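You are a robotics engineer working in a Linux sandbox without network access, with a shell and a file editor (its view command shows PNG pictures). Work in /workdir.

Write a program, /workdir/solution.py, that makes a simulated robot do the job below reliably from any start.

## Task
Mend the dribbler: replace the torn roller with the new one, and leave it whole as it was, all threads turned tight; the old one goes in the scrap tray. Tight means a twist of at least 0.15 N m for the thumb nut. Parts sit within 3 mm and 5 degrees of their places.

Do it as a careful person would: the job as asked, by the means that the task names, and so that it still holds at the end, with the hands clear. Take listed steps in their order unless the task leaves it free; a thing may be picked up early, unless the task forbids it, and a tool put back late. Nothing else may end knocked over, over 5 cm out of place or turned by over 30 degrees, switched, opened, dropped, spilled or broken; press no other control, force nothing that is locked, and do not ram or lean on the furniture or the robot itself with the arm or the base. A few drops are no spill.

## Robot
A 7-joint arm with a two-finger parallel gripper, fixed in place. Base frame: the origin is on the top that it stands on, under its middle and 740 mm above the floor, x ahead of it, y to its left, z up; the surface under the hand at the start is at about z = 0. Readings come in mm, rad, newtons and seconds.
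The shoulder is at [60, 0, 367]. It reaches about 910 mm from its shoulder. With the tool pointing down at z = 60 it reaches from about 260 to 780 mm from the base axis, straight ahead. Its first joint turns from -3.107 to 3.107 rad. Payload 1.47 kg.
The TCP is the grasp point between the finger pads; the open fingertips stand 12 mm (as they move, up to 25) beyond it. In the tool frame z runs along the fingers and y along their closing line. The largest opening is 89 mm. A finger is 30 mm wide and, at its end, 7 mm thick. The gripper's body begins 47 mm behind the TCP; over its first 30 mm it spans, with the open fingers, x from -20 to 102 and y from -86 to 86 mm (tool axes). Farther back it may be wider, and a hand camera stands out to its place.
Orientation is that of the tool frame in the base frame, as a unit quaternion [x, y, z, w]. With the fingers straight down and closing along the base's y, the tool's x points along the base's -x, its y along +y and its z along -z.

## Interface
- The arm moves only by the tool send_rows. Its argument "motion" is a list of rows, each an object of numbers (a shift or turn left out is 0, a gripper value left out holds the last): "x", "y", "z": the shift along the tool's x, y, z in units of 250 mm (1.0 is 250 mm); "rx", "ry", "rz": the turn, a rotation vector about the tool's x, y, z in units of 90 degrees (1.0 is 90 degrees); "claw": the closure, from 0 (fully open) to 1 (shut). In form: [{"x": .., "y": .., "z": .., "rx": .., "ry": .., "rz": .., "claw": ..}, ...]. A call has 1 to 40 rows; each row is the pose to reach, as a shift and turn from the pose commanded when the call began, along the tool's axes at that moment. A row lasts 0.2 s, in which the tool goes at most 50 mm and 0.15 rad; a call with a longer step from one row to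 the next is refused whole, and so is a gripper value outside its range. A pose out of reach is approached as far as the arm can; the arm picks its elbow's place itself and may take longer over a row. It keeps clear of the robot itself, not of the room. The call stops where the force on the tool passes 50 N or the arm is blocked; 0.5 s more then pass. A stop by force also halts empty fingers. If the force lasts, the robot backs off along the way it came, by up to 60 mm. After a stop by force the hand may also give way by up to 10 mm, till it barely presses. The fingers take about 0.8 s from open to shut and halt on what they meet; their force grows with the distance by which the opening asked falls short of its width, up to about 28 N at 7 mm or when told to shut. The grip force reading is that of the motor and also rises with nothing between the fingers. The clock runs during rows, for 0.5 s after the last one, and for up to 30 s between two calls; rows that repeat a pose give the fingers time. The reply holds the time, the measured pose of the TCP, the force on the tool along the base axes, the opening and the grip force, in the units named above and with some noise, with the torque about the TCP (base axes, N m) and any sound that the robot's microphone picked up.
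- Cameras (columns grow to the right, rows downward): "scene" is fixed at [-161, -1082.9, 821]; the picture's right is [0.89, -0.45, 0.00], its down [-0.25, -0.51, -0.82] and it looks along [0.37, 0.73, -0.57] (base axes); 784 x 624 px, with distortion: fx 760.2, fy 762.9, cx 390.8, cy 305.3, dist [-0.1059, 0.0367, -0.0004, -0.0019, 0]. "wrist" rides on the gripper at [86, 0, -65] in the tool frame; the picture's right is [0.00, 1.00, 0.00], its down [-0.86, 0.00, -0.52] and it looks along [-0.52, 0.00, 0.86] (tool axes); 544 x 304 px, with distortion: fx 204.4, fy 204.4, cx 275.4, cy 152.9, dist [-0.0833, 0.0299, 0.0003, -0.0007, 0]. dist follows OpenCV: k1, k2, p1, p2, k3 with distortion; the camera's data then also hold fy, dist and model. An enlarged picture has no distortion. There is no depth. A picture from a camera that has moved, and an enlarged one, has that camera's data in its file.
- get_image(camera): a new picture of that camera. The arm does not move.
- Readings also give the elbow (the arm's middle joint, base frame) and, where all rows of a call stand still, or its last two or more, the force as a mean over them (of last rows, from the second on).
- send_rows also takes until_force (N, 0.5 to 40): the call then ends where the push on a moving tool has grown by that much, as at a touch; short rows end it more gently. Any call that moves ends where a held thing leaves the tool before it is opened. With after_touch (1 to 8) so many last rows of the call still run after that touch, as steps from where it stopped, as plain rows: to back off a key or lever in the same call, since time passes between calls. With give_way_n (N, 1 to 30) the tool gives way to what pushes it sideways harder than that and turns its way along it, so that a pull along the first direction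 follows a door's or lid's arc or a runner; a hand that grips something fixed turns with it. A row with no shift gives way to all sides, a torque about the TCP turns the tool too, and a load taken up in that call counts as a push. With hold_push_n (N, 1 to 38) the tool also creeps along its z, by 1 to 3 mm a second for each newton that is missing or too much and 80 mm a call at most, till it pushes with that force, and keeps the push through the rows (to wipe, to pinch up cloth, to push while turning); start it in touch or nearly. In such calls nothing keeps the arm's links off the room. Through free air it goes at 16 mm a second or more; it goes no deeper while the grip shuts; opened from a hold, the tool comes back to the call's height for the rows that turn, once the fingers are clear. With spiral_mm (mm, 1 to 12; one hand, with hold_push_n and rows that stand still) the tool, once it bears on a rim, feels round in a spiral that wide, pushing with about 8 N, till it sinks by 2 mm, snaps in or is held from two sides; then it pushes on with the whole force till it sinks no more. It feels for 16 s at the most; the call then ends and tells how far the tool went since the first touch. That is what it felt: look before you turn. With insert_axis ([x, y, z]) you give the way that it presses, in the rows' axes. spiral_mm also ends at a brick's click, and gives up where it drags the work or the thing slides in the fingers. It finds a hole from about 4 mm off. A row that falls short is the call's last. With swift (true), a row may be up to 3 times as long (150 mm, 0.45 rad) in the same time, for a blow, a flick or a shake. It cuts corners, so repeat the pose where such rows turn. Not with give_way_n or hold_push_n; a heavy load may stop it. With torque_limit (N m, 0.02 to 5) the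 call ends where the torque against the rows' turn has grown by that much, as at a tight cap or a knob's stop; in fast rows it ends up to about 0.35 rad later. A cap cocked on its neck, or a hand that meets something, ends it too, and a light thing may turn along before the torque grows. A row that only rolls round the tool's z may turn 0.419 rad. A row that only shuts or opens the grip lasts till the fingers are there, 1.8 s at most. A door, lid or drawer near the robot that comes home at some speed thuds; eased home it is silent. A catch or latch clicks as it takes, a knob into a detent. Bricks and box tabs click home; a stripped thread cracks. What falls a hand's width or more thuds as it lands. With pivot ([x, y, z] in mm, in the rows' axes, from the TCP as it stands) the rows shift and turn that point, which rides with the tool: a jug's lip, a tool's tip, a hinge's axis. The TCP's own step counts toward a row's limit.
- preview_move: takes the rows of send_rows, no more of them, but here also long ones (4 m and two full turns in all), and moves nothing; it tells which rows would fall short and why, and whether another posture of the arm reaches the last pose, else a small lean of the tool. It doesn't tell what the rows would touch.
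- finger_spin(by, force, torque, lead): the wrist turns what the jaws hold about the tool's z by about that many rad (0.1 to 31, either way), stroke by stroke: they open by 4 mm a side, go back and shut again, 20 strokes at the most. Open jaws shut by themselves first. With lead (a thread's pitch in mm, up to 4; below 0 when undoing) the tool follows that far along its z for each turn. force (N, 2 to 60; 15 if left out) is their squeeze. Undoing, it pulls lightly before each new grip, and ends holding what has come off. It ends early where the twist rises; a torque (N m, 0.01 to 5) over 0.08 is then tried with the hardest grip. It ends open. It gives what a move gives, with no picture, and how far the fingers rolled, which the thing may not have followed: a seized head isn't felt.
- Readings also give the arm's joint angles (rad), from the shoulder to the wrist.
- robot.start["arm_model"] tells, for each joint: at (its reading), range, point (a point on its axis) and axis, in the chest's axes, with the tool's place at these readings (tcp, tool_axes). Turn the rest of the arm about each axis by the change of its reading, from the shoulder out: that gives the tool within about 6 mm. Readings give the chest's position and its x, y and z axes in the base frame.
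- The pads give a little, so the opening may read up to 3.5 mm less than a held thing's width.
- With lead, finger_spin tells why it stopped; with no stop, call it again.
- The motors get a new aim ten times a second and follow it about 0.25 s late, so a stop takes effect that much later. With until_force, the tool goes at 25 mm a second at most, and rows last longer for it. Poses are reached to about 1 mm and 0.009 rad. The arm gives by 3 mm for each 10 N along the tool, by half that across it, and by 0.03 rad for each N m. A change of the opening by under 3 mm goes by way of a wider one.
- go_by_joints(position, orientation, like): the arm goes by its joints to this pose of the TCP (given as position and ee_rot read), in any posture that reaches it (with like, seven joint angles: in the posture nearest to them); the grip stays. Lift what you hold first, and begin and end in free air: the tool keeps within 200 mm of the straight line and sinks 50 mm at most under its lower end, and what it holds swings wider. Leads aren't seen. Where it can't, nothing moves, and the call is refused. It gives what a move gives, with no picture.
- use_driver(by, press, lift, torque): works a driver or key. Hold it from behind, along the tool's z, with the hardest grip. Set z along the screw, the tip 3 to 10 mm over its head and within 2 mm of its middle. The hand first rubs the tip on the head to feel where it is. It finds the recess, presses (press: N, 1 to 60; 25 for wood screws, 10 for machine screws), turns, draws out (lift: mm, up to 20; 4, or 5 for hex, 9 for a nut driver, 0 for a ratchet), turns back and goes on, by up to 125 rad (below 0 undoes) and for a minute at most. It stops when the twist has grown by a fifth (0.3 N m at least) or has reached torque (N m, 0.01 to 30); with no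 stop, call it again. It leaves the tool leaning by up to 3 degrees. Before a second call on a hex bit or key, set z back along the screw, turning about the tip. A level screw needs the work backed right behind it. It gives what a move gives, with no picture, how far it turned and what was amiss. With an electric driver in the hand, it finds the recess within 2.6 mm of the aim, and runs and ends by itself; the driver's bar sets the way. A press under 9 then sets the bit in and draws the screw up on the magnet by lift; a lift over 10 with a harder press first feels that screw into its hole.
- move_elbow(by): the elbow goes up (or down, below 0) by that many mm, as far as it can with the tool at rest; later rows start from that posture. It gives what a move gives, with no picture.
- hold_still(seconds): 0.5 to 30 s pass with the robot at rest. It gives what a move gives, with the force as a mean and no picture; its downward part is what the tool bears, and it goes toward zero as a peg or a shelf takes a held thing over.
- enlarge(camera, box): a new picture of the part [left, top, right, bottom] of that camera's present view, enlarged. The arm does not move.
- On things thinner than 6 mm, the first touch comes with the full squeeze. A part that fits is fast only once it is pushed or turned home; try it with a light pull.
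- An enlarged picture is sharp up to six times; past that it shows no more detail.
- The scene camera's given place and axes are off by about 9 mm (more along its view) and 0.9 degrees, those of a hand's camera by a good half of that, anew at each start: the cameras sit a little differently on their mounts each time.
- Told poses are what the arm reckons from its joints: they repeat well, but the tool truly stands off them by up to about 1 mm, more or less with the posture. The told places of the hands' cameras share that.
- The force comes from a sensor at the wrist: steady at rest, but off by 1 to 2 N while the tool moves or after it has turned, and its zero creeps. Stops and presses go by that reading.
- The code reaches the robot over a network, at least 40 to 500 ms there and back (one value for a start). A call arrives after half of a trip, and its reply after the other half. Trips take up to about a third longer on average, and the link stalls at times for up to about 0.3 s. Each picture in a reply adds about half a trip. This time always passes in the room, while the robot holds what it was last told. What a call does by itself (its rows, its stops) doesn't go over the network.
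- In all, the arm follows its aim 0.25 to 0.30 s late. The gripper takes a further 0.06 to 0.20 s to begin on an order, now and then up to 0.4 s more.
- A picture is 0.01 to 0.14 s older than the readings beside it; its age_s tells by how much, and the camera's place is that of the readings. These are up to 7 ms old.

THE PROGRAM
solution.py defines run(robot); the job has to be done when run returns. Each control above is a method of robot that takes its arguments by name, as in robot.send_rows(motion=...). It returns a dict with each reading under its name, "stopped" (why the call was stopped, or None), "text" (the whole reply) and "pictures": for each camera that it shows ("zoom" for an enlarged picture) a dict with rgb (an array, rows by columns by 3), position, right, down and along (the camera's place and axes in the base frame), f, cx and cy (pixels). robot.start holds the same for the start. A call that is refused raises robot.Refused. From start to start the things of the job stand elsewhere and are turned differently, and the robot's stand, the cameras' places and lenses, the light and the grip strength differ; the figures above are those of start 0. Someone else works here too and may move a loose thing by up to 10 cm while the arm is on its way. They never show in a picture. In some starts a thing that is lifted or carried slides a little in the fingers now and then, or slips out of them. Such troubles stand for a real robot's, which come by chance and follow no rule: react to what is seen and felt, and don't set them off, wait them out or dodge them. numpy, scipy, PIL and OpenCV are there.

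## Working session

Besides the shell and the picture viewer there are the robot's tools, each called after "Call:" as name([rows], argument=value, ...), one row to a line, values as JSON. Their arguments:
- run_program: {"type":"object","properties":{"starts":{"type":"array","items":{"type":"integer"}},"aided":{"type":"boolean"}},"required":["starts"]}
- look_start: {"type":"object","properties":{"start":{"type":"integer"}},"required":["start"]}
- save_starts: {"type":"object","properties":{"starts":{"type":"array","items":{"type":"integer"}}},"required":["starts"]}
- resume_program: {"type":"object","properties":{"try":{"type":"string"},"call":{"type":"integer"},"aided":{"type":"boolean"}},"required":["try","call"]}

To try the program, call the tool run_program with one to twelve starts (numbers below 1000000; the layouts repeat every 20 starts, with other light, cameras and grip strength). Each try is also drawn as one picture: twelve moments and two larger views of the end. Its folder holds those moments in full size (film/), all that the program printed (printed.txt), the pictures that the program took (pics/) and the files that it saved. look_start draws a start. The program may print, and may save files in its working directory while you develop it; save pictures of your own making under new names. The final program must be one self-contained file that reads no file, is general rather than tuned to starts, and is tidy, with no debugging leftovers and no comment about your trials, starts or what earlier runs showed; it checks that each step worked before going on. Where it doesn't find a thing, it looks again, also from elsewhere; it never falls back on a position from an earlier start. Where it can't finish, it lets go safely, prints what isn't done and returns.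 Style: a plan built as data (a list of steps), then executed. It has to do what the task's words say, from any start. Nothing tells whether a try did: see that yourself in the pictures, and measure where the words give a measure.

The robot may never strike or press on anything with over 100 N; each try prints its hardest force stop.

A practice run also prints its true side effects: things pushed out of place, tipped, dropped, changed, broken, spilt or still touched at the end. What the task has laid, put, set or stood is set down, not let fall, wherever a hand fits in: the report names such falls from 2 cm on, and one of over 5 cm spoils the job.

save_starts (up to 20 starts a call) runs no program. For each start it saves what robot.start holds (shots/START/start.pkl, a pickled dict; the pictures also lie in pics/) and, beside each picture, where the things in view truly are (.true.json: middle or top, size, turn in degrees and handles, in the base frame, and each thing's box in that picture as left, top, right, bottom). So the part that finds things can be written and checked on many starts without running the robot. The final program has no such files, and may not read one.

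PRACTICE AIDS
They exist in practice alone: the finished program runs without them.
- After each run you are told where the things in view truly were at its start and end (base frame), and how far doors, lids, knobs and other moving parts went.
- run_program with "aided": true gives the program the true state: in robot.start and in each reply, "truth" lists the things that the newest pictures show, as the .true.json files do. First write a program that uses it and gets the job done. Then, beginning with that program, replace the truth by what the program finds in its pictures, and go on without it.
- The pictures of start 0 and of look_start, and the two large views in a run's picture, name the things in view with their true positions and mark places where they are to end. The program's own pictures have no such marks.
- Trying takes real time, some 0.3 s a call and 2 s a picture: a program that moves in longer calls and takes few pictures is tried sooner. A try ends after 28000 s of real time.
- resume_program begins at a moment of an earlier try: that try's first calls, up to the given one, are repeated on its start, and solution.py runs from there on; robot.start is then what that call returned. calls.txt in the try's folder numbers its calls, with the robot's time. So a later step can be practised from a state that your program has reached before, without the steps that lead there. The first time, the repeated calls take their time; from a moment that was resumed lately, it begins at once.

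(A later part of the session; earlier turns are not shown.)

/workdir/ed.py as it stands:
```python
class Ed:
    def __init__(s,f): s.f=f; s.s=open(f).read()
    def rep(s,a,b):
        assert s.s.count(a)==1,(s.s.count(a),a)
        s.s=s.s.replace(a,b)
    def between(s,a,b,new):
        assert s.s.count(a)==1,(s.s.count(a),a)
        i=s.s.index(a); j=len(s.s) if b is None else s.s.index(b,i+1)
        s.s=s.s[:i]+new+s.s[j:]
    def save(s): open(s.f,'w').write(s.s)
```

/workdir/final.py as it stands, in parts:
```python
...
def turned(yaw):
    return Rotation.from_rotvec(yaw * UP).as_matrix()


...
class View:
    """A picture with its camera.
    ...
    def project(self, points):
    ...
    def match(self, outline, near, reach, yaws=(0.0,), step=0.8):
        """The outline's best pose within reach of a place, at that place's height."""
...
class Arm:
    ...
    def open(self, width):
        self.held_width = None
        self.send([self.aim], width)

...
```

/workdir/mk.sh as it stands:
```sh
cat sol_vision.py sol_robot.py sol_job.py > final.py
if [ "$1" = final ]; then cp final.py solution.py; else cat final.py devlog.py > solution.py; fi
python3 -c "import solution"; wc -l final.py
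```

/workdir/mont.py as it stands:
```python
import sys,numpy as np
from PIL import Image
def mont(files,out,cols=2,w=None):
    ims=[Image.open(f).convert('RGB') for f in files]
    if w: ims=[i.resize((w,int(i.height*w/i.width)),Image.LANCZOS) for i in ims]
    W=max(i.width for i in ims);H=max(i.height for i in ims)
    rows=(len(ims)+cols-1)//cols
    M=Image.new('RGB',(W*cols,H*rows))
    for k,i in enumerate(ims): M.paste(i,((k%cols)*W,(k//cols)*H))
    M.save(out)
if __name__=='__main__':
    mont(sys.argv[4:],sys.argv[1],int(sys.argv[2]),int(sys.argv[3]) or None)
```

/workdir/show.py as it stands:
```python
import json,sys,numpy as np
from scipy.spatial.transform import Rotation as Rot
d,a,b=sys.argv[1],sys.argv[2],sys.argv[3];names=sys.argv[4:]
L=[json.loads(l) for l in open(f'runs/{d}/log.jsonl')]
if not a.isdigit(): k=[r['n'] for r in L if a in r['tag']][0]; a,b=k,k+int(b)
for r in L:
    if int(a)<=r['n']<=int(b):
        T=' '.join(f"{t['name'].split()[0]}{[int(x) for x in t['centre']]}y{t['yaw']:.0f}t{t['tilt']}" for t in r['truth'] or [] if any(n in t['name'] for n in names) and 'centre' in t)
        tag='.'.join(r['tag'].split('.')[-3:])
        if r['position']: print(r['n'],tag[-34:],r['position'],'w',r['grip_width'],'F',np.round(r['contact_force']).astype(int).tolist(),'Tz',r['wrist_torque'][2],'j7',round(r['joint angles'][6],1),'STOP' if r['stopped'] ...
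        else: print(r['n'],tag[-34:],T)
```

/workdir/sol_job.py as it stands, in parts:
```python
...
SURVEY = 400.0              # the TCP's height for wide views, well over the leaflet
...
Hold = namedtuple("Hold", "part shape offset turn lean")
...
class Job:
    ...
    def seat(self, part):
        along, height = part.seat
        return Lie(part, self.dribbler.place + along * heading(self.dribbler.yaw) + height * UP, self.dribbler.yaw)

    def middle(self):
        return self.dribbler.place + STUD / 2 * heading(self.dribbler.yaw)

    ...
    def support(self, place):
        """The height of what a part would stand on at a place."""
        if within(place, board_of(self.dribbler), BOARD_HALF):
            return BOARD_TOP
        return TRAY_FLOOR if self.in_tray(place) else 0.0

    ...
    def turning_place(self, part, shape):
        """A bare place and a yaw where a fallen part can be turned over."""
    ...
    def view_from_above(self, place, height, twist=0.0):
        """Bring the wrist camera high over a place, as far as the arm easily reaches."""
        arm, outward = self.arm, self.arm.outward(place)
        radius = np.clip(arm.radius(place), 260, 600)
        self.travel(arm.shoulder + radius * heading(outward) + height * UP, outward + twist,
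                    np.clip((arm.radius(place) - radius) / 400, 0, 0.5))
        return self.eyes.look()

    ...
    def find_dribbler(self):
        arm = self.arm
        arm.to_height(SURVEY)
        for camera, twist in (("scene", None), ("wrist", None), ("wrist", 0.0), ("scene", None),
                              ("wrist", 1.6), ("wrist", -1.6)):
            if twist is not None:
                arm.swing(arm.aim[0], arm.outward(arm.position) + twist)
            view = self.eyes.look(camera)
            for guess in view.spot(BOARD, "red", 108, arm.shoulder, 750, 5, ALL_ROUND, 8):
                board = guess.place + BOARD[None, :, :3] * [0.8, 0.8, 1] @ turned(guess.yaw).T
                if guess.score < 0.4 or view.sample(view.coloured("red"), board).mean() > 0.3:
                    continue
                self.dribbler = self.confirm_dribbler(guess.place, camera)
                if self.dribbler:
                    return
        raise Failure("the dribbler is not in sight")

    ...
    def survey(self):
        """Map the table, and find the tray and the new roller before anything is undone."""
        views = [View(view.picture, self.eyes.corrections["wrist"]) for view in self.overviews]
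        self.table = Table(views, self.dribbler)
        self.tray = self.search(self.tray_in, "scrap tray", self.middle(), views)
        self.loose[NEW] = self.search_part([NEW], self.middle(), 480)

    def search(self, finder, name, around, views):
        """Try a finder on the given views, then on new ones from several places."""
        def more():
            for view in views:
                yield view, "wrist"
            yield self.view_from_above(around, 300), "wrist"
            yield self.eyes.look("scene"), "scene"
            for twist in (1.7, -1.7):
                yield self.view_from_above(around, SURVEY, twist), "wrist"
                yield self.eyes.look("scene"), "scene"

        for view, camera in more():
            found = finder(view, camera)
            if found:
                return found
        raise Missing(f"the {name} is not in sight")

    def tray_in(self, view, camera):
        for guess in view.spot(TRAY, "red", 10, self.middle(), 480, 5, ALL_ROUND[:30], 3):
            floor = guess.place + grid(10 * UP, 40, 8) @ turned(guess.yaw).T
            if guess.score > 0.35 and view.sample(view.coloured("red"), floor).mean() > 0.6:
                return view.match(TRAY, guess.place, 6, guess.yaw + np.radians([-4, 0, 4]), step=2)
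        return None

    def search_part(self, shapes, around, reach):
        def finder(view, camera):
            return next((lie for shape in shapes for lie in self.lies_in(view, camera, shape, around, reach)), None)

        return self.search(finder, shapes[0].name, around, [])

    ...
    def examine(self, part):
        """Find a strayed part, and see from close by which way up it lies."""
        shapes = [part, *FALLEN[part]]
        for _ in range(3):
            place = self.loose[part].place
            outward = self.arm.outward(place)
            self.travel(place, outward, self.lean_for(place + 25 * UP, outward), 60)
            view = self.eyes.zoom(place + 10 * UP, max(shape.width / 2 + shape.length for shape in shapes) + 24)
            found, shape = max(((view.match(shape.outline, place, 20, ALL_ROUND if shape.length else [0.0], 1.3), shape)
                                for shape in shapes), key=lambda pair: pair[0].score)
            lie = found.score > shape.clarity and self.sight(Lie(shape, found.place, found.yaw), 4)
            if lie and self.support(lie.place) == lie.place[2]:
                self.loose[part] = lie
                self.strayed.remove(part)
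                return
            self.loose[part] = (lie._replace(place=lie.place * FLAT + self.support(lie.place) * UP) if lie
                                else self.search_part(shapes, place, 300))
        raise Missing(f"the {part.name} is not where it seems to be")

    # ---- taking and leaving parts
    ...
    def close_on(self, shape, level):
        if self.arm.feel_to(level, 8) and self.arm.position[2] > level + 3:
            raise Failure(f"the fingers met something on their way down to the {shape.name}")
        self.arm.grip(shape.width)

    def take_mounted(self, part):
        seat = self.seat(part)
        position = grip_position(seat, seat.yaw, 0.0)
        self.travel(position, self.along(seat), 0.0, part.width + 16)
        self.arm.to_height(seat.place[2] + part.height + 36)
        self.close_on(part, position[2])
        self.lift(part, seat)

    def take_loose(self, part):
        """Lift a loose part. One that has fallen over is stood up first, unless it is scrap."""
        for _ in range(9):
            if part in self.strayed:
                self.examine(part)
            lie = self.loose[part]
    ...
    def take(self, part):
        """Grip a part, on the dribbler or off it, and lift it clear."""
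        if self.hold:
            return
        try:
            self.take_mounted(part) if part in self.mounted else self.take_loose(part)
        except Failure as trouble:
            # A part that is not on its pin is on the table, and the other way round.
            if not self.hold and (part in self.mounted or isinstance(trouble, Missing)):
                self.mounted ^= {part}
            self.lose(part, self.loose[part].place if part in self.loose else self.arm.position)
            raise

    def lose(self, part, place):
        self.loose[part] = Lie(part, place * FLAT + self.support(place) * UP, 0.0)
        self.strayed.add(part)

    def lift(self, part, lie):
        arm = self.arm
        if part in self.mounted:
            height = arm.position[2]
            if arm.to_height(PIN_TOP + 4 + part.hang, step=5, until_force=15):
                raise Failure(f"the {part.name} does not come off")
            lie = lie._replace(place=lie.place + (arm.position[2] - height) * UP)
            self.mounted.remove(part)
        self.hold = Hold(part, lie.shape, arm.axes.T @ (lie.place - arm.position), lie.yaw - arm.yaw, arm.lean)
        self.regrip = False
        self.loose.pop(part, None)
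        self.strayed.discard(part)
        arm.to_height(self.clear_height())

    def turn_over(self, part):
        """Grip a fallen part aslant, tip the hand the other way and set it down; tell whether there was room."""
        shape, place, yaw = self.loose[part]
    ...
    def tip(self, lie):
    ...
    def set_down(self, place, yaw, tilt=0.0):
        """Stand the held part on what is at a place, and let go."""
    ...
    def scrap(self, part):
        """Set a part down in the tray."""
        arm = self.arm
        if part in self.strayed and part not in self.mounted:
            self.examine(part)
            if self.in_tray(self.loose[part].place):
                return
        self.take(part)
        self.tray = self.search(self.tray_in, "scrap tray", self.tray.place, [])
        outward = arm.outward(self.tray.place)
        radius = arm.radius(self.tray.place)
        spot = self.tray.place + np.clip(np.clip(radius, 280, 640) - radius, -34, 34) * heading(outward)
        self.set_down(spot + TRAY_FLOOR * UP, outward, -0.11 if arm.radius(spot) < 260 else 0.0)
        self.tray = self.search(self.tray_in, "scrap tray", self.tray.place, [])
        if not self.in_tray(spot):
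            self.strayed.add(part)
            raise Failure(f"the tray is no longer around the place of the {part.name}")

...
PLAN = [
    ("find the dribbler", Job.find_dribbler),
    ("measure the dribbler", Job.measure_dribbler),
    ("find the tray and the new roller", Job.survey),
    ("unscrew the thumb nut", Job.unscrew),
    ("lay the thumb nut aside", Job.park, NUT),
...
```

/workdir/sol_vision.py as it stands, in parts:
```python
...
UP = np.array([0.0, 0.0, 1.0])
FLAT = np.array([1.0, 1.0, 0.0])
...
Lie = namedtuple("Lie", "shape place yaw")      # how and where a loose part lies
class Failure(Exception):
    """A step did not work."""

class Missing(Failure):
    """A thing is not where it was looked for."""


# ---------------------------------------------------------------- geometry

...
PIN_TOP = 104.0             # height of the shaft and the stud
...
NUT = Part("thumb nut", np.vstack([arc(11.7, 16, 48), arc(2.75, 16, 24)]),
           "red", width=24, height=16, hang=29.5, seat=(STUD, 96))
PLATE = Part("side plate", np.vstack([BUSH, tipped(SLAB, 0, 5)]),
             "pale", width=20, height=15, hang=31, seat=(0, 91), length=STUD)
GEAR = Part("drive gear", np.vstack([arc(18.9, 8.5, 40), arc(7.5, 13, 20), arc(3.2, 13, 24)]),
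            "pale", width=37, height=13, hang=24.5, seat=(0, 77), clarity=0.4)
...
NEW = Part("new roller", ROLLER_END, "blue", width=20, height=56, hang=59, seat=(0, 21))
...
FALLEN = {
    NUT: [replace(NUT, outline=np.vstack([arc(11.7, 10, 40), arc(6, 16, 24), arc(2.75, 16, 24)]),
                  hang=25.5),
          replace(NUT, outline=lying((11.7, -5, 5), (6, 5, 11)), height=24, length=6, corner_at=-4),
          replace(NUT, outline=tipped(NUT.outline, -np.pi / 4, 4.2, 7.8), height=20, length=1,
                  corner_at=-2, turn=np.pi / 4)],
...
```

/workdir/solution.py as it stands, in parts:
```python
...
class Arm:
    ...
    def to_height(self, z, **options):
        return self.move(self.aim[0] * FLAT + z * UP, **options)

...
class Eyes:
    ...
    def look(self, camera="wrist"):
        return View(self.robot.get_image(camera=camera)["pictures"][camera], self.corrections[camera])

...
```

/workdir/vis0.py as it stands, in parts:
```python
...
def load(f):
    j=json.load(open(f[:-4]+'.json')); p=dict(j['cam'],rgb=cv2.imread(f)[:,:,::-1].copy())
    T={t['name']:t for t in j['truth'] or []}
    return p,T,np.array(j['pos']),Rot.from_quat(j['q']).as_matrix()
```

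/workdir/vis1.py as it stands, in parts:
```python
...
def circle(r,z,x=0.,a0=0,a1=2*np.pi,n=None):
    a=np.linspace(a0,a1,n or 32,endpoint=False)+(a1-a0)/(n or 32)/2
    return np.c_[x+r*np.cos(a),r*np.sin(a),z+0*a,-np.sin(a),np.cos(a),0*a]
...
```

```bash
cd /workdir; cat > e2.py <<'EOF'
from ed import Ed
e=Ed('sol_job.py')
e.rep('''        self.close_on(part, position[2])
        self.lift(part, seat)
''','''        try:
            self.close_on(part, position[2])
        except Failure:
            self.mounted.remove(part)       # what is not on its pin is on the table
            self.lose(part, seat.place)
            raise
        self.lift(part, seat)
''')
e.rep('''                continue
            self.close_on(lie.shape, position[2])
''','''                continue
            self.strayed.add(part)
            self.close_on(lie.shape, position[2])
''')
e.between('''        try:
            self.take_mounted(part) if part''','    def lose(','''        if part in self.mounted:
            self.take_mounted(part)
        else:
            self.take_loose(part)

''')
e.between('''        if part in self.mounted:
            height = arm.position[2]''','''        self.loose.pop(part, None)''','''        self.hold = Hold(part, lie.shape, arm.axes.T @ (lie.place - arm.position), lie.yaw - arm.yaw, arm.lean)
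        self.regrip = False
        if part in self.mounted:
            if arm.to_height(PIN_TOP + 4 + part.hang, step=5, until_force=15):
                self.hold = None
                raise Failure(f"the {part.name} does not come off")
            self.mounted.remove(part)
''')
e.rep('''        shapes = [part, *FALLEN[part]]
        for _ in range(3):
''','''        shapes = [part, *FALLEN[part]]
        for _ in range(3):
''')
e.rep('''            self.loose[part] = (lie._replace(place=lie.place * FLAT + self.support(lie.place) * UP) if lie
                                else self.search_part(shapes, place, 300))
        raise Missing(f"the {part.name} is not where it seems to be")
''','''            lie = lie or self.search_part(shapes, place, 300)
            if not lie:
                break
            self.lose(part, lie.place)
        self.mounted.add(part)      # what is not on the table may have slid back down its pin
        raise Failure(f"the {part.name} is not in sight")
''')
e.rep('''        self.tray = self.search(self.tray_in, "scrap tray", self.middle(), views)
        self.loose[NEW] = self.search_part([NEW], self.middle(), 480)
''','''        self.find_tray(self.middle(), views)
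        roller = self.search_part([NEW], self.middle(), 480)
        if not roller:
            raise Failure("the new roller is not in sight")
        self.loose[NEW] = roller
''')
e.between('    def search(self','    def tray_in(','''    def search(self, finder, around, views=()):
        """Try a finder on the given views, then on new ones from several places; None if it finds nothing."""
        def more():
            for view in views:
                yield view, "wrist"
            yield self.view_from_above(around, 300), "wrist"
            yield self.eyes.look("scene"), "scene"
            for twist in (1.7, -1.7):
                yield self.view_from_above(around, SURVEY, twist), "wrist"
                yield self.eyes.look("scene"), "scene"

        return next(filter(None, (finder(view, camera) for view, camera in more())), None)

    def find_tray(self, around, views=()):
        tray = self.search(self.tray_in, around, views)
        if not tray:
            raise Failure("the scrap tray is not in sight")
        self.tray = tray

''')
e.rep("        return self.search(finder, shapes[0].name, around, [])","        return self.search(finder, around)")
e.s=e.s.replace('''self.tray = self.search(self.tray_in, "scrap tray", self.tray.place, [])''','self.find_tray(self.tray.place)')
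e.save()
e=Ed('sol_vision.py')
e.rep('''class Missing(Failure):
    """A thing is not where it was looked for."""


''','')
e.save()
EOF
python3 e2.py; cat > devtest.py <<'EOF'

# ---- test: lay parts the wrong way up
def spoil(job, part, times):
    job.take(part)
    _, spot, yaw = job.turning_place(part, part)
    job.set_down(spot, yaw - (job.hold.turn if part.length else 0))
    job.strayed.add(part); job.examine(part)
    for k in range(times):
        lie = job.loose[part]
        shape = lie.shape
        if k == 0:
            shape = replace(part, corner_at={NUT: -1, GEAR: 2, PLATE: 8, NEW: -2}[part], turn=1.92 if part is PLATE else np.pi/2, width=25 if part is PLATE else part.width)
        else:
            shape = replace(shape, corner_at=-3)
        job.tip(Lie(shape, lie.place, yaw))
        job.strayed.add(part); job.examine(part)
        print('spoil', part.name, k, ([part]+FALLEN[part]).index(job.loose[part].shape), np.round(job.loose[part].place,1), round(np.degrees(job.loose[part].yaw)), 'n', job.arm.robot.n)
    job.strayed.add(part)
_ex=Job.examine
def _e(s,part):
    _ex(s,part); l=s.loose[part]
    print('ex',part.name,([part]+FALLEN[part]).index(l.shape),np.round(l.place).astype(int).tolist(),round(np.degrees(l.yaw)),'n',s.arm.robot.n)
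Job.examine=_e
def once(part,times):
    done=[]
    def f(job):
        if not done:
            done.append(1); spoil(job,part,times)
    return ('spoil '+part.name,f)
PLAN[5:5]=[once(NUT,2),("re-park",Job.park,NUT)]
PLAN[8:8]=[once(PLATE,1),("re-park",Job.park,PLATE)]
PLAN[11:11]=[once(GEAR,2),("re-park",Job.park,GEAR)]
EOF
sh mk.sh; cat devtest.py >> solution.py; python3 -c "import solution; print([p[0] for p in solution.PLAN])"
```

```text
1261 final.py
['find the dribbler', 'measure the dribbler', 'find the tray and the new roller', 'unscrew the thumb nut', 'lay the thumb nut aside', 'spoil thumb nut', 're-park', 'lay the side plate aside', 'spoil side plate', 're-park', 'lay the drive gear aside', 'spoil drive gear', 're-park', 'put the torn roller in the scrap tray', 'fit the new roller', 'fit the drive gear', 'fit the side plate', 'start the thumb nut on its thread', 'run the thumb nut down', 'tighten the thumb nut', 'check the dribbler with the hand clear']
```

Call:
run_program(starts=[0], aided=true)

```text
start 0: the program ran to its end; ended at 1332 s after 915 calls; force stops 0; side effects: none; picture: runs/020_start0/film.png
truly, at the start (base frame, mm): new roller middle [286.0, -412.0, 28.0], turned -154.0 degrees; drive gear middle [270.0, -275.0, 84.0], turned -90.0 degrees; side plate middle [270.0, -299.0, 98.0], turned -90.0 degrees; thumb nut middle [270.0, -323.0, 104.0], turned -90.0 degrees; torn roller middle [270.0, -275.0, 49.0], turned -90.0 degrees; scrap tray top [276.0, -35.0, 4.0], turned -102.0 degrees
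truly, at the end (base frame, mm): new roller middle [270.0, -275.0, 49.0], turned 177.0 degrees; drive gear middle [270.0, -275.0, 84.0], turned -37.0 degrees; side plate middle [270.0, -299.0, 98.0], turned -90.0 degrees; thumb nut middle [133.0, -294.0, 8.0], turned 130.0 degrees; torn roller middle [308.0, -40.0, 32.0], turned -10.0 degrees; scrap tray top [276.0, -35.0, 4.0], turned -102.0 degrees; scrap tray middle [276.0, -35.0, 15.0], turned -102.0 degrees; leaflet middle [505.0, -308.0, 133.0], turned -92.0 degrees
ex thumb nut 0 [78, -299, 0] 0 n 126
ex thumb nut 2 [46, -303, 0] 179 n 154
spoil thumb nut 0 2 [  46.2 -303.2    0. ] 179 n 154
ex thumb nut 0 [13, -308, 0] 0 n 174
spoil thumb nut 1 0 [  12.9 -308.     0. ] 0 n 174
ex thumb nut 0 [13, -306, 0] 0 n 177
ex side plate 1 [150, -444, 0] 329 n 224
ex side plate 2 [146, -443, 0] 153 n 239
spoil side plate 0 2 [ 146.  -442.5    0. ] 153 n 239
ex side plate 2 [146, -443, 0] 153 n 242
ex side plate 2 [78, -395, 0] 341 n 261
ex side plate 0 [76, -391, 0] 165 n 276
ex drive gear 1 [79, -492, 0] 0 n 323
ex drive gear 2 [58, -479, 0] 333 n 338
spoil drive gear 0 2 [  57.6 -479.1    0. ] 333 n 338
ex drive gear 1 [40, -464, 0] 0 n 353
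spoil drive gear 1 1 [  40.  -464.1    0. ] 0 n 353
ex drive gear 1 [40, -464, 0] 0 n 356
ex drive gear 2 [26, -441, 0] 301 n 371
ex drive gear 2 [79, -492, 0] 174 n 389
ex drive gear 2 [78, -493, 0] 174 n 408
ex drive gear 2 [77, -492, 0] 176 n 427
ex drive gear 2 [78, -491, 0] 176 n 446
ex drive gear 2 [77, -492, 0] -2 n 465
ex drive gear 0 [53, -490, 0] 0 n 480
start the thumb nut on its thread: the thumb nut does not stay square in the fingers
start the thumb nut on its thread: the thumb nut does not stay square in the fingers
start the thumb nut on its thread: the thumb nut does not stay square in the fingers
start the thumb nut on its thread: the thumb nut does not stay square in the fingers
start the thumb nut on its thread: the thumb nut does not stay square in the fingers
start the thumb nut on its thread: the thumb nut does not stay square in the fingers
Not done: start the thumb nut on its thread; run the thumb nut down; tighten the thumb nut; check the dribbler with the hand clear
t 1332.3 calls 915
```

```bash
cd /workdir; ls runs/020_start0 | grep examine | grep png | tr '\n' ' '; python3 show.py 020_start0 120 178 nut
```

```text
p125_spoil._e.examine.zoom.png p126_spoil._e.examine.sight.zoom.png p140_spoil._e.examine.zoom.png p142_spoil._e.examine.search_part.search.view_from_above.look.png p143_spoil._e.examine.search_part.search.finder.lies_in.sight.zoom.png p144_spoil._e.examine.search_part.search.finder.lies_in.sight.zoom.png p145_spoil._e.examine.search_part.search.finder.lies_in.sight.zoom.png p146_spoil._e.examine.search_part.search.finder.lies_in.sight.zoom.png p147_spoil._e.examine.search_part.search.finder.lies_in.sight.zoom.png p148_spoil._e.examine.search_part.search.finder.lies_in.sight.zoom.png p149_spoil._e.examine.search_part.search.finder.lies_in.sight.zoom.png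 p150_spoil._e.examine.search_part.search.finder.lies_in.sight.zoom.png p151_spoil._e.examine.search_part.search.finder.lies_in.sight.zoom.png p153_spoil._e.examine.zoom.png p154_spoil._e.examine.sight.zoom.png p168_spoil._e.examine.zoom.png p170_spoil._e.examine.search_part.search.view_from_above.look.png p171_spoil._e.examine.search_part.search.finder.lies_in.sight.zoom.png p173_spoil._e.examine.zoom.png p174_spoil._e.examine.sight.zoom.png p176_park.take.take_loose._e.examine.zoom.png p177_park.take.take_loose._e.examine.sight.zoom.png p223_spoil._e.examine.zoom.png p224_spoil._e.examine.sight.zoom.png p238_spoil._e.examine.zoom.png p239_spoil._e.examine.sight.zoom.png p241_park.take.take_loose._e.examine.zoom.png p242_park.take.take_loose._e.examine.sight.zoom.png p260_park.take.take_loose._e.examine.zoom.png p261_park.take.take_loose._e.examine.sight.zoom.png p275_park.take.take_loose._e.examine.zoom.png p276_park.take.take_loose._e.examine.sight.zoom.png p322_spoil._e.examine.zoom.png p323_spoil._e.examine.sight.zoom.png p337_spoil._e.examine.zoom.png p338_spoil._e.examine.sight.zoom.png p352_spoil._e.examine.zoom.png p353_spoil._e.examine.sight.zoom.png p355_park.take.take_loose._e.examine.zoom.png p356_park.take.take_loose._e.examine.sight.zoom.png p370_park.take.take_loose._e.examine.zoom.png p371_park.take.take_loose._e.examine.sight.zoom.png p388_park.take.take_loose._e.examine.zoom.png p389_park.take.take_loose._e.examine.sight.zoom.png p407_park.take.take_loose._e.examine.zoom.png p408_park.take.take_loose._e.examine.sight.zoom.png p426_park.take.take_loose._e.examine.zoom.png p427_park.take.take_loose._e.examine.sight.zoom.png p445_park.take.take_loose._e.examine.zoom.png p446_park.take.take_loose._e.examine.sight.zoom.png p464_park.take.take_loose._e.examine.zoom.png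 p465_park.take.take_loose._e.examine.sight.zoom.png p479_park.take.take_loose._e.examine.zoom.png p480_park.take.take_loose._e.examine.sight.zoom.png 120 set_down.feel_to.to_height [77.5, -299.0, 29.8] w 24.0 F [0, 0, 0] Tz 0.0 j7 -1.5 STOP thumb[78, -299, 8]y43t0 
121 spoil.set_down.open [77.5, -299.0, 29.7] w 40.0 F [0, 0, 0] Tz -0.01 j7 -1.5  thumb[78, -299, 8]y43t0 
122 spoil.set_down.to_height [77.7, -298.6, 65.8] w 40.0 F [0, 0, 0] Tz 0.0 j7 -1.5  thumb[78, -299, 8]y43t0 
123 examine.travel.to_height [77.4, -298.8, 155.5] w 40.0 F [0, 0, 0] Tz 0.0 j7 -1.5  thumb[78, -299, 8]y43t0 
124 _e.examine.travel [77.5, -298.9, 154.7] w 60.0 F [-1, -1, -1] Tz 0.0 j7 -0.1  thumb[78, -299, 8]y43t0 
125 _e.examine.zoom thumb[78, -299, 8]y43t0
126 examine.sight.zoom thumb[78, -299, 8]y43t0
127 spoil.tip.travel [62.9, -298.4, 155.1] w 40.0 F [0, 0, 0] Tz 0.01 j7 -1.5  thumb[78, -299, 8]y43t0 
128 spoil.tip [62.8, -299.9, 155.0] w 40.0 F [0, 1, 3] Tz -0.06 j7 -2.9  thumb[78, -299, 8]y43t0 
129 spoil.tip.to_height [62.7, -299.9, 51.5] w 40.0 F [0, 0, 3] Tz -0.05 j7 -3.1  thumb[78, -299, 8]y43t0 
130 tip.feel_to.to_height [63.1, -299.9, 24.9] w 40.0 F [0, 0, 1] Tz -0.01 j7 -3.1 STOP thumb[78, -299, 8]y43t0 
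131 spoil.tip.shift [63.5, -298.8, 26.2] w 40.0 F [0, 0, 0] Tz 0.07 j7 -3.1  thumb[78, -299, 8]y43t0 
132 spoil.tip.grip [63.5, -298.8, 26.2] w 24.0 F [0, 0, 0] Tz 0.05 j7 -3.1  thumb[78, -299, 8]y43t0 
133 spoil.tip.to_height [63.6, -298.7, 55.2] w 24.0 F [0, 0, 0] Tz 0.04 j7 -3.0  thumb[78, -299, 37]y43t0 
134 spoil.tip [63.0, -299.4, 55.4] w 24.0 F [-1, -1, -5] Tz -0.09 j7 -1.3  thumb[45, -299, 41]y89t90 
135 tip.feel_to.to_height [63.9, -298.8, 29.4] w 24.0 F [0, 0, 0] Tz 0.02 j7 -1.2 STOP thumb[46, -298, 15]y89t90 
136 spoil.tip.open [63.1, -298.6, 29.4] w 40.0 F [0, 0, 0] Tz -0.01 j7 -1.2  thumb[43, -303, 12]y89t90 
137 spoil.tip.to_height [63.5, -297.9, 154.7] w 40.0 F [0, 0, 0] Tz 0.01 j7 -1.3  thumb[43, -303, 12]y89t90 
138 spoil.tip [63.4, -298.1, 154.6] w 40.0 F [0, 0, 2] Tz 0.01 j7 -1.9  thumb[43, -303, 12]y89t90 
139 _e.examine.travel [78.2, -299.3, 154.7] w 60.0 F [-1, 0, 1] Tz 0.0 j7 -0.5  thumb[43, -303, 12]y89t90 
140 _e.examine.zoom thumb[43, -303, 12]y89t90
141 search.view_from_above.travel [78.0, -298.6, 299.9] w 60.0 F [-1, 0, 1] Tz 0.0 j7 -0.5  thumb[43, -303, 12]y89t90 
142 search.view_from_above.look thumb[43, -303, 12]y89t90
143 lies_in.sight.zoom thumb[43, -303, 12]y89t90
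144 lies_in.sight.zoom thumb[43, -303, 12]y89t90
145 lies_in.sight.zoom thumb[43, -303, 12]y89t90
146 lies_in.sight.zoom thumb[43, -303, 12]y89t90
147 lies_in.sight.zoom thumb[43, -303, 12]y89t90
148 lies_in.sight.zoom thumb[43, -303, 12]y89t90
149 lies_in.sight.zoom thumb[43, -303, 12]y89t90
150 lies_in.sight.zoom thumb[43, -303, 12]y89t90
151 lies_in.sight.zoom thumb[43, -303, 12]y89t90
152 _e.examine.travel [46.7, -302.7, 155.3] w 60.0 F [-1, 0, 0] Tz 0.0 j7 -0.5  thumb[43, -303, 12]y89t90 
153 _e.examine.zoom thumb[43, -303, 12]y89t90
154 examine.sight.zoom thumb[43, -303, 12]y89t90
155 spoil.tip.travel [29.5, -302.5, 154.9] w 40.0 F [0, 1, 2] Tz 0.01 j7 -1.9  thumb[43, -303, 12]y89t90 
156 spoil.tip [29.3, -302.4, 154.6] w 40.0 F [0, 0, 4] Tz -0.02 j7 -2.7  thumb[43, -303, 12]y89t90 
157 spoil.tip.to_height [29.5, -303.3, 58.8] w 40.0 F [0, 0, 4] Tz -0.04 j7 -2.7  thumb[43, -303, 12]y89t90 
158 tip.feel_to.to_height [29.5, -302.6, 25.0] w 40.0 F [-1, 0, 2] Tz 0.02 j7 -2.6 STOP thumb[43, -303, 12]y89t90 
159 spoil.tip.shift [29.6, -302.7, 26.2] w 40.0 F [0, 0, 0] Tz 0.0 j7 -2.6  thumb[43, -303, 12]y89t90 
160 spoil.tip.grip [29.6, -302.7, 26.1] w 23.6 F [0, 0, 0] Tz 0.02 j7 -2.6  thumb[43, -303, 12]y89t90 
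161 spoil.tip.to_height [30.0, -302.6, 61.2] w 23.6 F [0, 0, 0] Tz -0.03 j7 -2.6  thumb[44, -303, 47]y89t90 
162 spoil.tip [29.3, -303.2, 61.2] w 23.6 F [-1, 0, -4] Tz -0.04 j7 -0.3  thumb[15, -303, 47]y112t179 
163 tip.feel_to.to_height [29.5, -303.5, 29.5] w 23.6 F [1, 0, 0] Tz 0.01 j7 -0.2 STOP thumb[16, -303, 16]y112t179 
164 spoil.tip.open [30.0, -302.6, 29.3] w 39.6 F [0, 0, 0] Tz 0.0 j7 -0.2  thumb[13, -305, 8]y112t180 
165 spoil.tip.to_height [30.4, -302.6, 154.9] w 39.6 F [0, 0, 0] Tz 0.02 j7 -0.8  thumb[13, -305, 8]y112t180 
166 spoil.tip [30.3, -302.8, 155.1] w 39.6 F [1, 0, 2] Tz 0.0 j7 -1.8  thumb[13, -305, 8]y112t180 
167 _e.examine.travel [46.7, -302.7, 154.4] w 59.7 F [-1, 0, 1] Tz 0.0 j7 -0.3  thumb[13, -305, 8]y112t180 
168 _e.examine.zoom thumb[13, -305, 8]y112t180
169 search.view_from_above.travel [46.6, -302.1, 300.0] w 59.7 F [-1, 0, 1] Tz -0.01 j7 -0.3  thumb[13, -305, 8]y112t180 
170 search.view_from_above.look thumb[13, -305, 8]y112t180
171 lies_in.sight.zoom thumb[13, -305, 8]y112t180
172 _e.examine.travel [13.9, -307.5, 155.2] w 59.7 F [-1, -1, 1] Tz 0.0 j7 -0.2  thumb[13, -305, 8]y112t180 
173 _e.examine.zoom thumb[13, -305, 8]y112t180
174 examine.sight.zoom thumb[13, -305, 8]y112t180
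175 _e.examine.travel [13.5, -308.0, 154.7] w 59.7 F [-1, 0, 1] Tz 0.0 j7 -0.2  thumb[13, -305, 8]y112t180 
176 _e.examine.zoom thumb[13, -305, 8]y112t180
177 examine.sight.zoom thumb[13, -305, 8]y112t180
178 take_loose.approach.travel [13.3, -305.8, 154.5] w 39.6 F [-1, 0, 0] Tz 0.0 j7 -0.2  thumb[13, -305, 8]y112t180 
```

```bash
cd /workdir; R=runs/020_start0; python3 mont.py m.png 3 520 $R/p126*png $R/p154*png $R/p174*png $R/p224*png $R/p239*png $R/p276*png $R/p323*png $R/p338*png $R/p353*png; python3 show.py 020_start0 222 280 plate | grep -E "zoom|open|STOP"; python3 show.py 020_start0 320 480 gear | grep -E "sight.zoom|tip.open|tip.feel"| cut -c1-150
```

```text
223 _e.examine.zoom side[171, -454, 8]y-27t0
224 examine.sight.zoom side[171, -454, 8]y-27t0
228 tip.feel_to.to_height [144.6, -441.2, 25.2] w 40.8 F [0, 0, 1] Tz 0.01 j7 -2.9 STOP side[171, -454, 8]y-27t0 
233 tip.feel_to.to_height [145.3, -440.9, 54.9] w 24.8 F [0, 0, 0] Tz -0.03 j7 -0.9 STOP side[120, -428, 33]y153t113 
234 spoil.tip.open [145.3, -440.9, 55.0] w 40.8 F [0, 0, 0] Tz 0.01 j7 -0.9  side[127, -432, 5]y152t169 
238 _e.examine.zoom side[127, -432, 5]y152t169
239 examine.sight.zoom side[127, -432, 5]y152t169
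241 _e.examine.zoom side[127, -432, 5]y152t169
242 examine.sight.zoom side[127, -432, 5]y152t169
244 approach.sight.zoom side[127, -432, 5]y152t169
246 approach.sight.zoom side[127, -432, 5]y152t169
250 take_loose.sight.zoom side[126, -432, 5]y152t169
255 set_down.feel_to.to_height [77.7, -396.4, 27.3] w 24.8 F [0, 0, 1] Tz 0.0 j7 1.0 STOP side[98, -403, 5]y-19t169 
256 take_loose.set_down.open [78.1, -395.4, 27.4] w 40.8 F [0, 0, 0] Tz 0.0 j7 1.0  side[99, -403, 5]y-19t169 
260 _e.examine.zoom side[99, -403, 5]y-19t169
261 examine.sight.zoom side[99, -403, 5]y-19t169
265 tip.feel_to.to_height [72.8, -393.2, 25.0] w 40.8 F [0, 1, 1] Tz -0.03 j7 -3.0 STOP side[99, -403, 5]y-19t169 
270 tip.feel_to.to_height [72.2, -393.8, 53.5] w 25.2 F [0, 0, 0] Tz -0.06 j7 -1.2 STOP side[44, -384, 35]y161t58 
271 turn_over.tip.open [72.3, -393.8, 53.4] w 41.1 F [0, 0, 0] Tz -0.04 j7 -1.2  side[53, -385, 8]y164t0 
275 _e.examine.zoom side[53, -385, 8]y164t0
276 examine.sight.zoom side[53, -385, 8]y164t0
278 approach.sight.zoom side[53, -385, 8]y164t0
280 approach.sight.zoom side[53, -385, 8]y164t0
323 examine.sight.zoom drive[79, -491, 7]y-37t0
327 tip.feel_to.to_height [68.8, -485.3, 24.0] w 53.2 F [0, 0, 1] Tz 0.01 j7 -2.9 STOP drive[79, -491, 7]y-37t0 
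332 tip.feel_to.to_height [69.4, -485.0, 30.2] w 37.2 F [0, 0, 1] Tz 0.01 j7 -1.1 STOP drive[54, -474, 19]y-122t90 
333 spoil.tip.open [69.4, -485.0, 30.1] w 53.2 F [0, 0, 0] Tz 0.03 j7 -1.1  drive[56, -471, 19]y-126t90 
338 examine.sight.zoom drive[56, -471, 19]y-126t90
342 tip.feel_to.to_height [43.4, -469.1, 24.3] w 53.2 F [0, 0, 0] Tz 0.06 j7 -2.9 STOP drive[56, -471, 19]y-126t90 
347 tip.feel_to.to_height [44.8, -469.3, 28.9] w 36.7 F [0, 0, 1] Tz 0.0 j7 -1.2 STOP drive[40, -465, 18]y147t180 
348 spoil.tip.open [44.8, -469.3, 28.9] w 52.9 F [0, 0, 0] Tz -0.01 j7 -1.2  drive[40, -464, 7]y147t180 
353 examine.sight.zoom drive[40, -464, 7]y147t180
356 examine.sight.zoom drive[40, -464, 7]y147t180
360 tip.feel_to.to_height [34.8, -454.8, 24.2] w 52.9 F [0, 1, 1] Tz -0.04 j7 -2.8 STOP drive[40, -464, 7]y147t180 
365 tip.feel_to.to_height [35.3, -455.3, 29.5] w 36.7 F [0, 0, 1] Tz -0.01 j7 -1.0 STOP drive[25, -439, 19]y-148t90 
366 turn_over.tip.open [34.2, -454.8, 29.3] w 52.9 F [0, 0, 0] Tz 0.0 j7 -1.0  drive[24, -439, 19]y-148t90 
371 examine.sight.zoom drive[24, -439, 19]y-148t90
373 approach.sight.zoom drive[24, -439, 19]y-148t90
375 approach.sight.zoom drive[24, -439, 19]y-148t90
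379 take_loose.sight.zoom drive[23, -440, 19]y-148t90
389 examine.sight.zoom drive[76, -492, 19]y-96t90
391 approach.sight.zoom drive[76, -492, 19]y-96t90
393 approach.sight.zoom drive[76, -492, 19]y-96t90
397 take_loose.sight.zoom drive[76, -494, 19]y-96t90
408 examine.sight.zoom drive[80, -493, 19]y84t90
410 approach.sight.zoom drive[80, -493, 19]y84t90
412 approach.sight.zoom drive[80, -493, 19]y84t90
416 take_loose.sight.zoom drive[81, -494, 19]y84t90
427 examine.sight.zoom drive[75, -492, 19]y-94t90
429 approach.sight.zoom drive[75, -492, 19]y-94t90
431 approach.sight.zoom drive[75, -492, 19]y-94t90
435 take_loose.sight.zoom drive[75, -493, 19]y-94t90
446 examine.sight.zoom drive[80, -492, 19]y86t90
448 approach.sight.zoom drive[80, -492, 19]y86t90
450 approach.sight.zoom drive[80, -492, 19]y86t90
454 take_loose.sight.zoom drive[81, -493, 19]y86t91
465 examine.sight.zoom drive[74, -492, 19]y-92t90
469 tip.feel_to.to_height [59.5, -491.2, 24.4] w 52.4 F [0, 0, 1] Tz 0.03 j7 -2.8 STOP drive[74, -492, 19]y-92t90 
474 tip.feel_to.to_height [59.6, -490.6, 28.7] w 36.7 F [0, 0, 1] Tz 0.0 j7 -1.7 STOP drive[53, -490, 14]y-37t0 
475 turn_over.tip.open [59.5, -490.6, 28.7] w 52.9 F [0, 0, 0] Tz -0.01 j7 -1.7  drive[53, -490, 7]y-38t0 
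480 examine.sight.zoom drive[53, -490, 7]y-38t0
```

View /workdir/m.png

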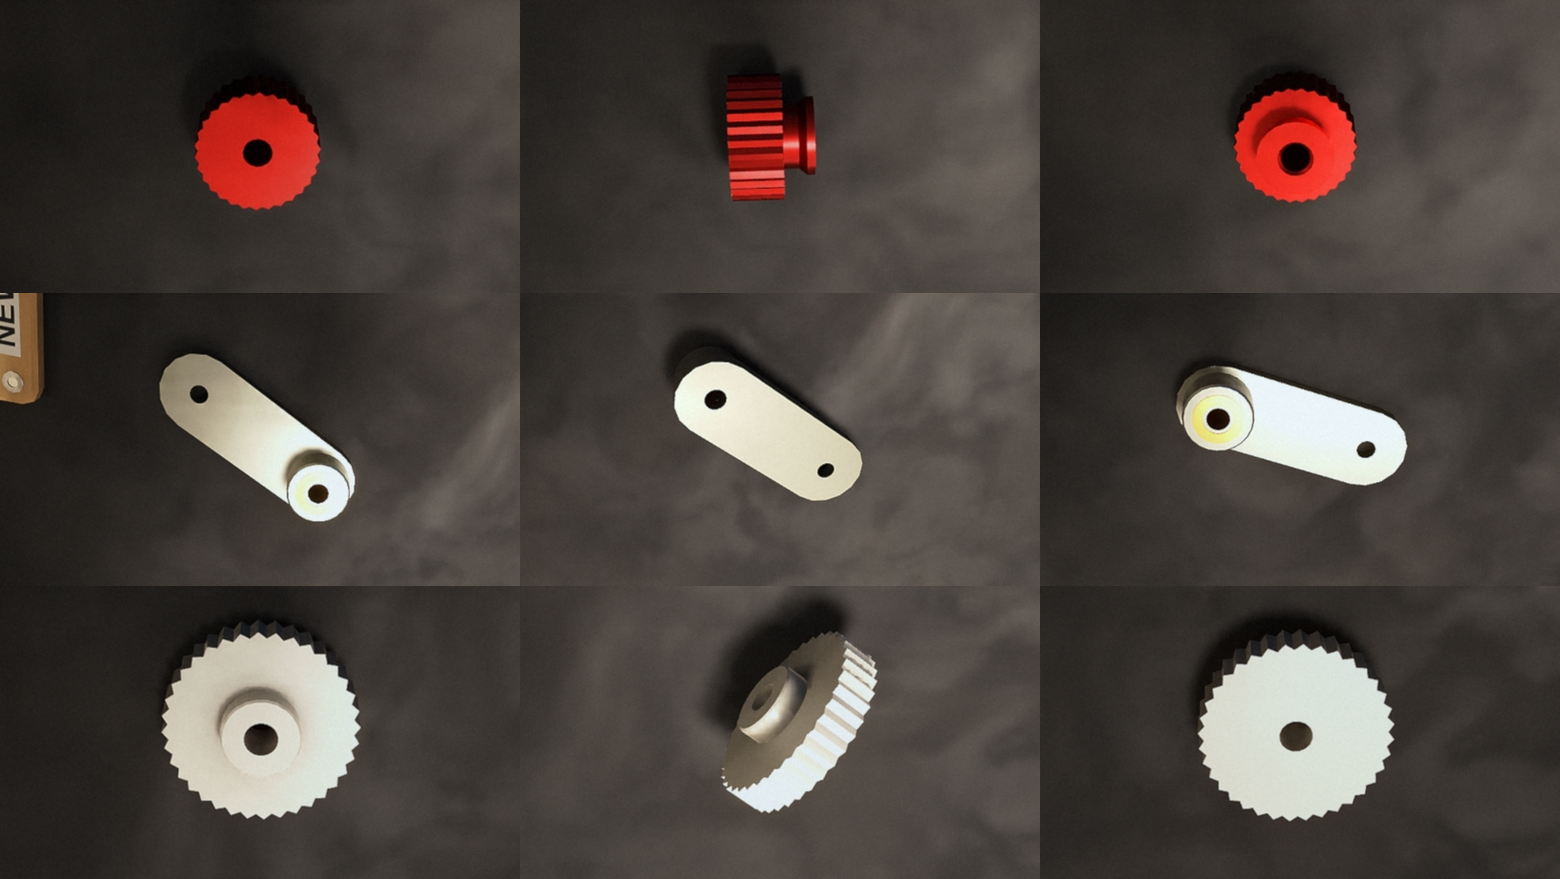

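```bash
cd /workdir; cat > shp.py <<'EOF'
import sys,glob,json,cv2,numpy as np
import final as F
from vis0 import load
def view(f):
    p,T,pos,ax=load(f); j=json.load(open(f[:-4]+'.json'))
    return F.View(p,np.array(j['fix'])),T
def draw(v,outline,place,yaw,img,col=(0,255,0),k=2):
    ax=F.turned(yaw); pts,ways=outline[:,:3]@ax.T,outline[:,3:6]@ax.T
    aside=np.cross(ways,place+pts-v.position); pts=pts+outline[:,6:]*aside/np.linalg.norm(aside,axis=1,keepdims=True)
    for u in v.project(place+pts): cv2.circle(img,(int(round((u[0]+.5)*k)),int(round((u[1]+.5)*k))),2,col,-1)
PARTS={p.name.split()[0]:p for p in (F.NUT,F.PLATE,F.GEAR,F.TORN,F.NEW)}
if __name__=='__main__':
    d=sys.argv[1]; ims=[]
    for a in sys.argv[2:]:
        n,name,idx=a.split(':'); f=glob.glob(f'runs/{d}/p{int(n):03d}*png')[0]
        v,T=view(f); part=PARTS[name]; c=np.array(T[part.name]['centre'],float); shapes=[part]+F.FALLEN[part]
        R=[v.match(s.outline,c*F.FLAT,30 if part is F.PLATE else 14,F.ALL_ROUND if s.length else [0.],1.3) for s in shapes]
        print(n,name,idx,c,[round(float(r.score),2) for r in R],np.round(R[int(idx)].place-c,1)[:2],round(np.degrees(R[int(idx)].yaw)))
        img=cv2.resize(v.picture['rgb'][:,:,::-1],None,fx=2,fy=2,interpolation=cv2.INTER_CUBIC)
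        draw(v,shapes[int(idx)].outline,R[int(idx)].place,R[int(idx)].yaw,img)
        w=img.shape[1]; ims.append(cv2.resize(img[:,w//2-img.shape[0]//2-20:w//2+img.shape[0]//2+20],(520,490)))
    while len(ims)%3: ims.append(ims[0]*0)
    cv2.imwrite('m.png',np.vstack([np.hstack(ims[i:i+3]) for i in range(0,len(ims),3)]))
EOF
python3 shp.py 020_start0 126:thumb:0 154:thumb:2 174:thumb:1 224:side:0 239:side:2 465:drive:2 323:drive:0 338:drive:2 353:drive:1
```

```text
126 thumb 0 [  78. -299.    8.] [0.98, 0.48, 0.34, 0.98] [-0.1 -0.1] 0
154 thumb 2 [  43. -303.   12.] [0.32, 0.38, 0.5, 0.42] [ 3.4 -0.3] -1
174 thumb 1 [  13. -305.    8.] [0.81, 0.78, 0.4, 0.74] [ 0.3 -0.8] 0
224 side 0 [ 171. -454.    8.] [0.88, 0.86, 0.84] [-21.   10.4] 333
239 side 2 [ 127. -432.    5.] [0.57, 0.64, 0.99] [ 19.  -10.6] 153
465 drive 2 [  74. -492.   19.] [0.21, 0.22, 0.71] [ 3.1 -0.5] 178
323 drive 0 [  79. -491.    7.] [0.85, 0.9, 0.36] [-0.4 -0.6] 0
338 drive 2 [  56. -471.   19.] [0.24, 0.28, 0.75] [-2.4  0.1] 144
353 drive 1 [  40. -464.    7.] [0.62, 0.93, 0.37] [ 0.1 -0.1] 0
```

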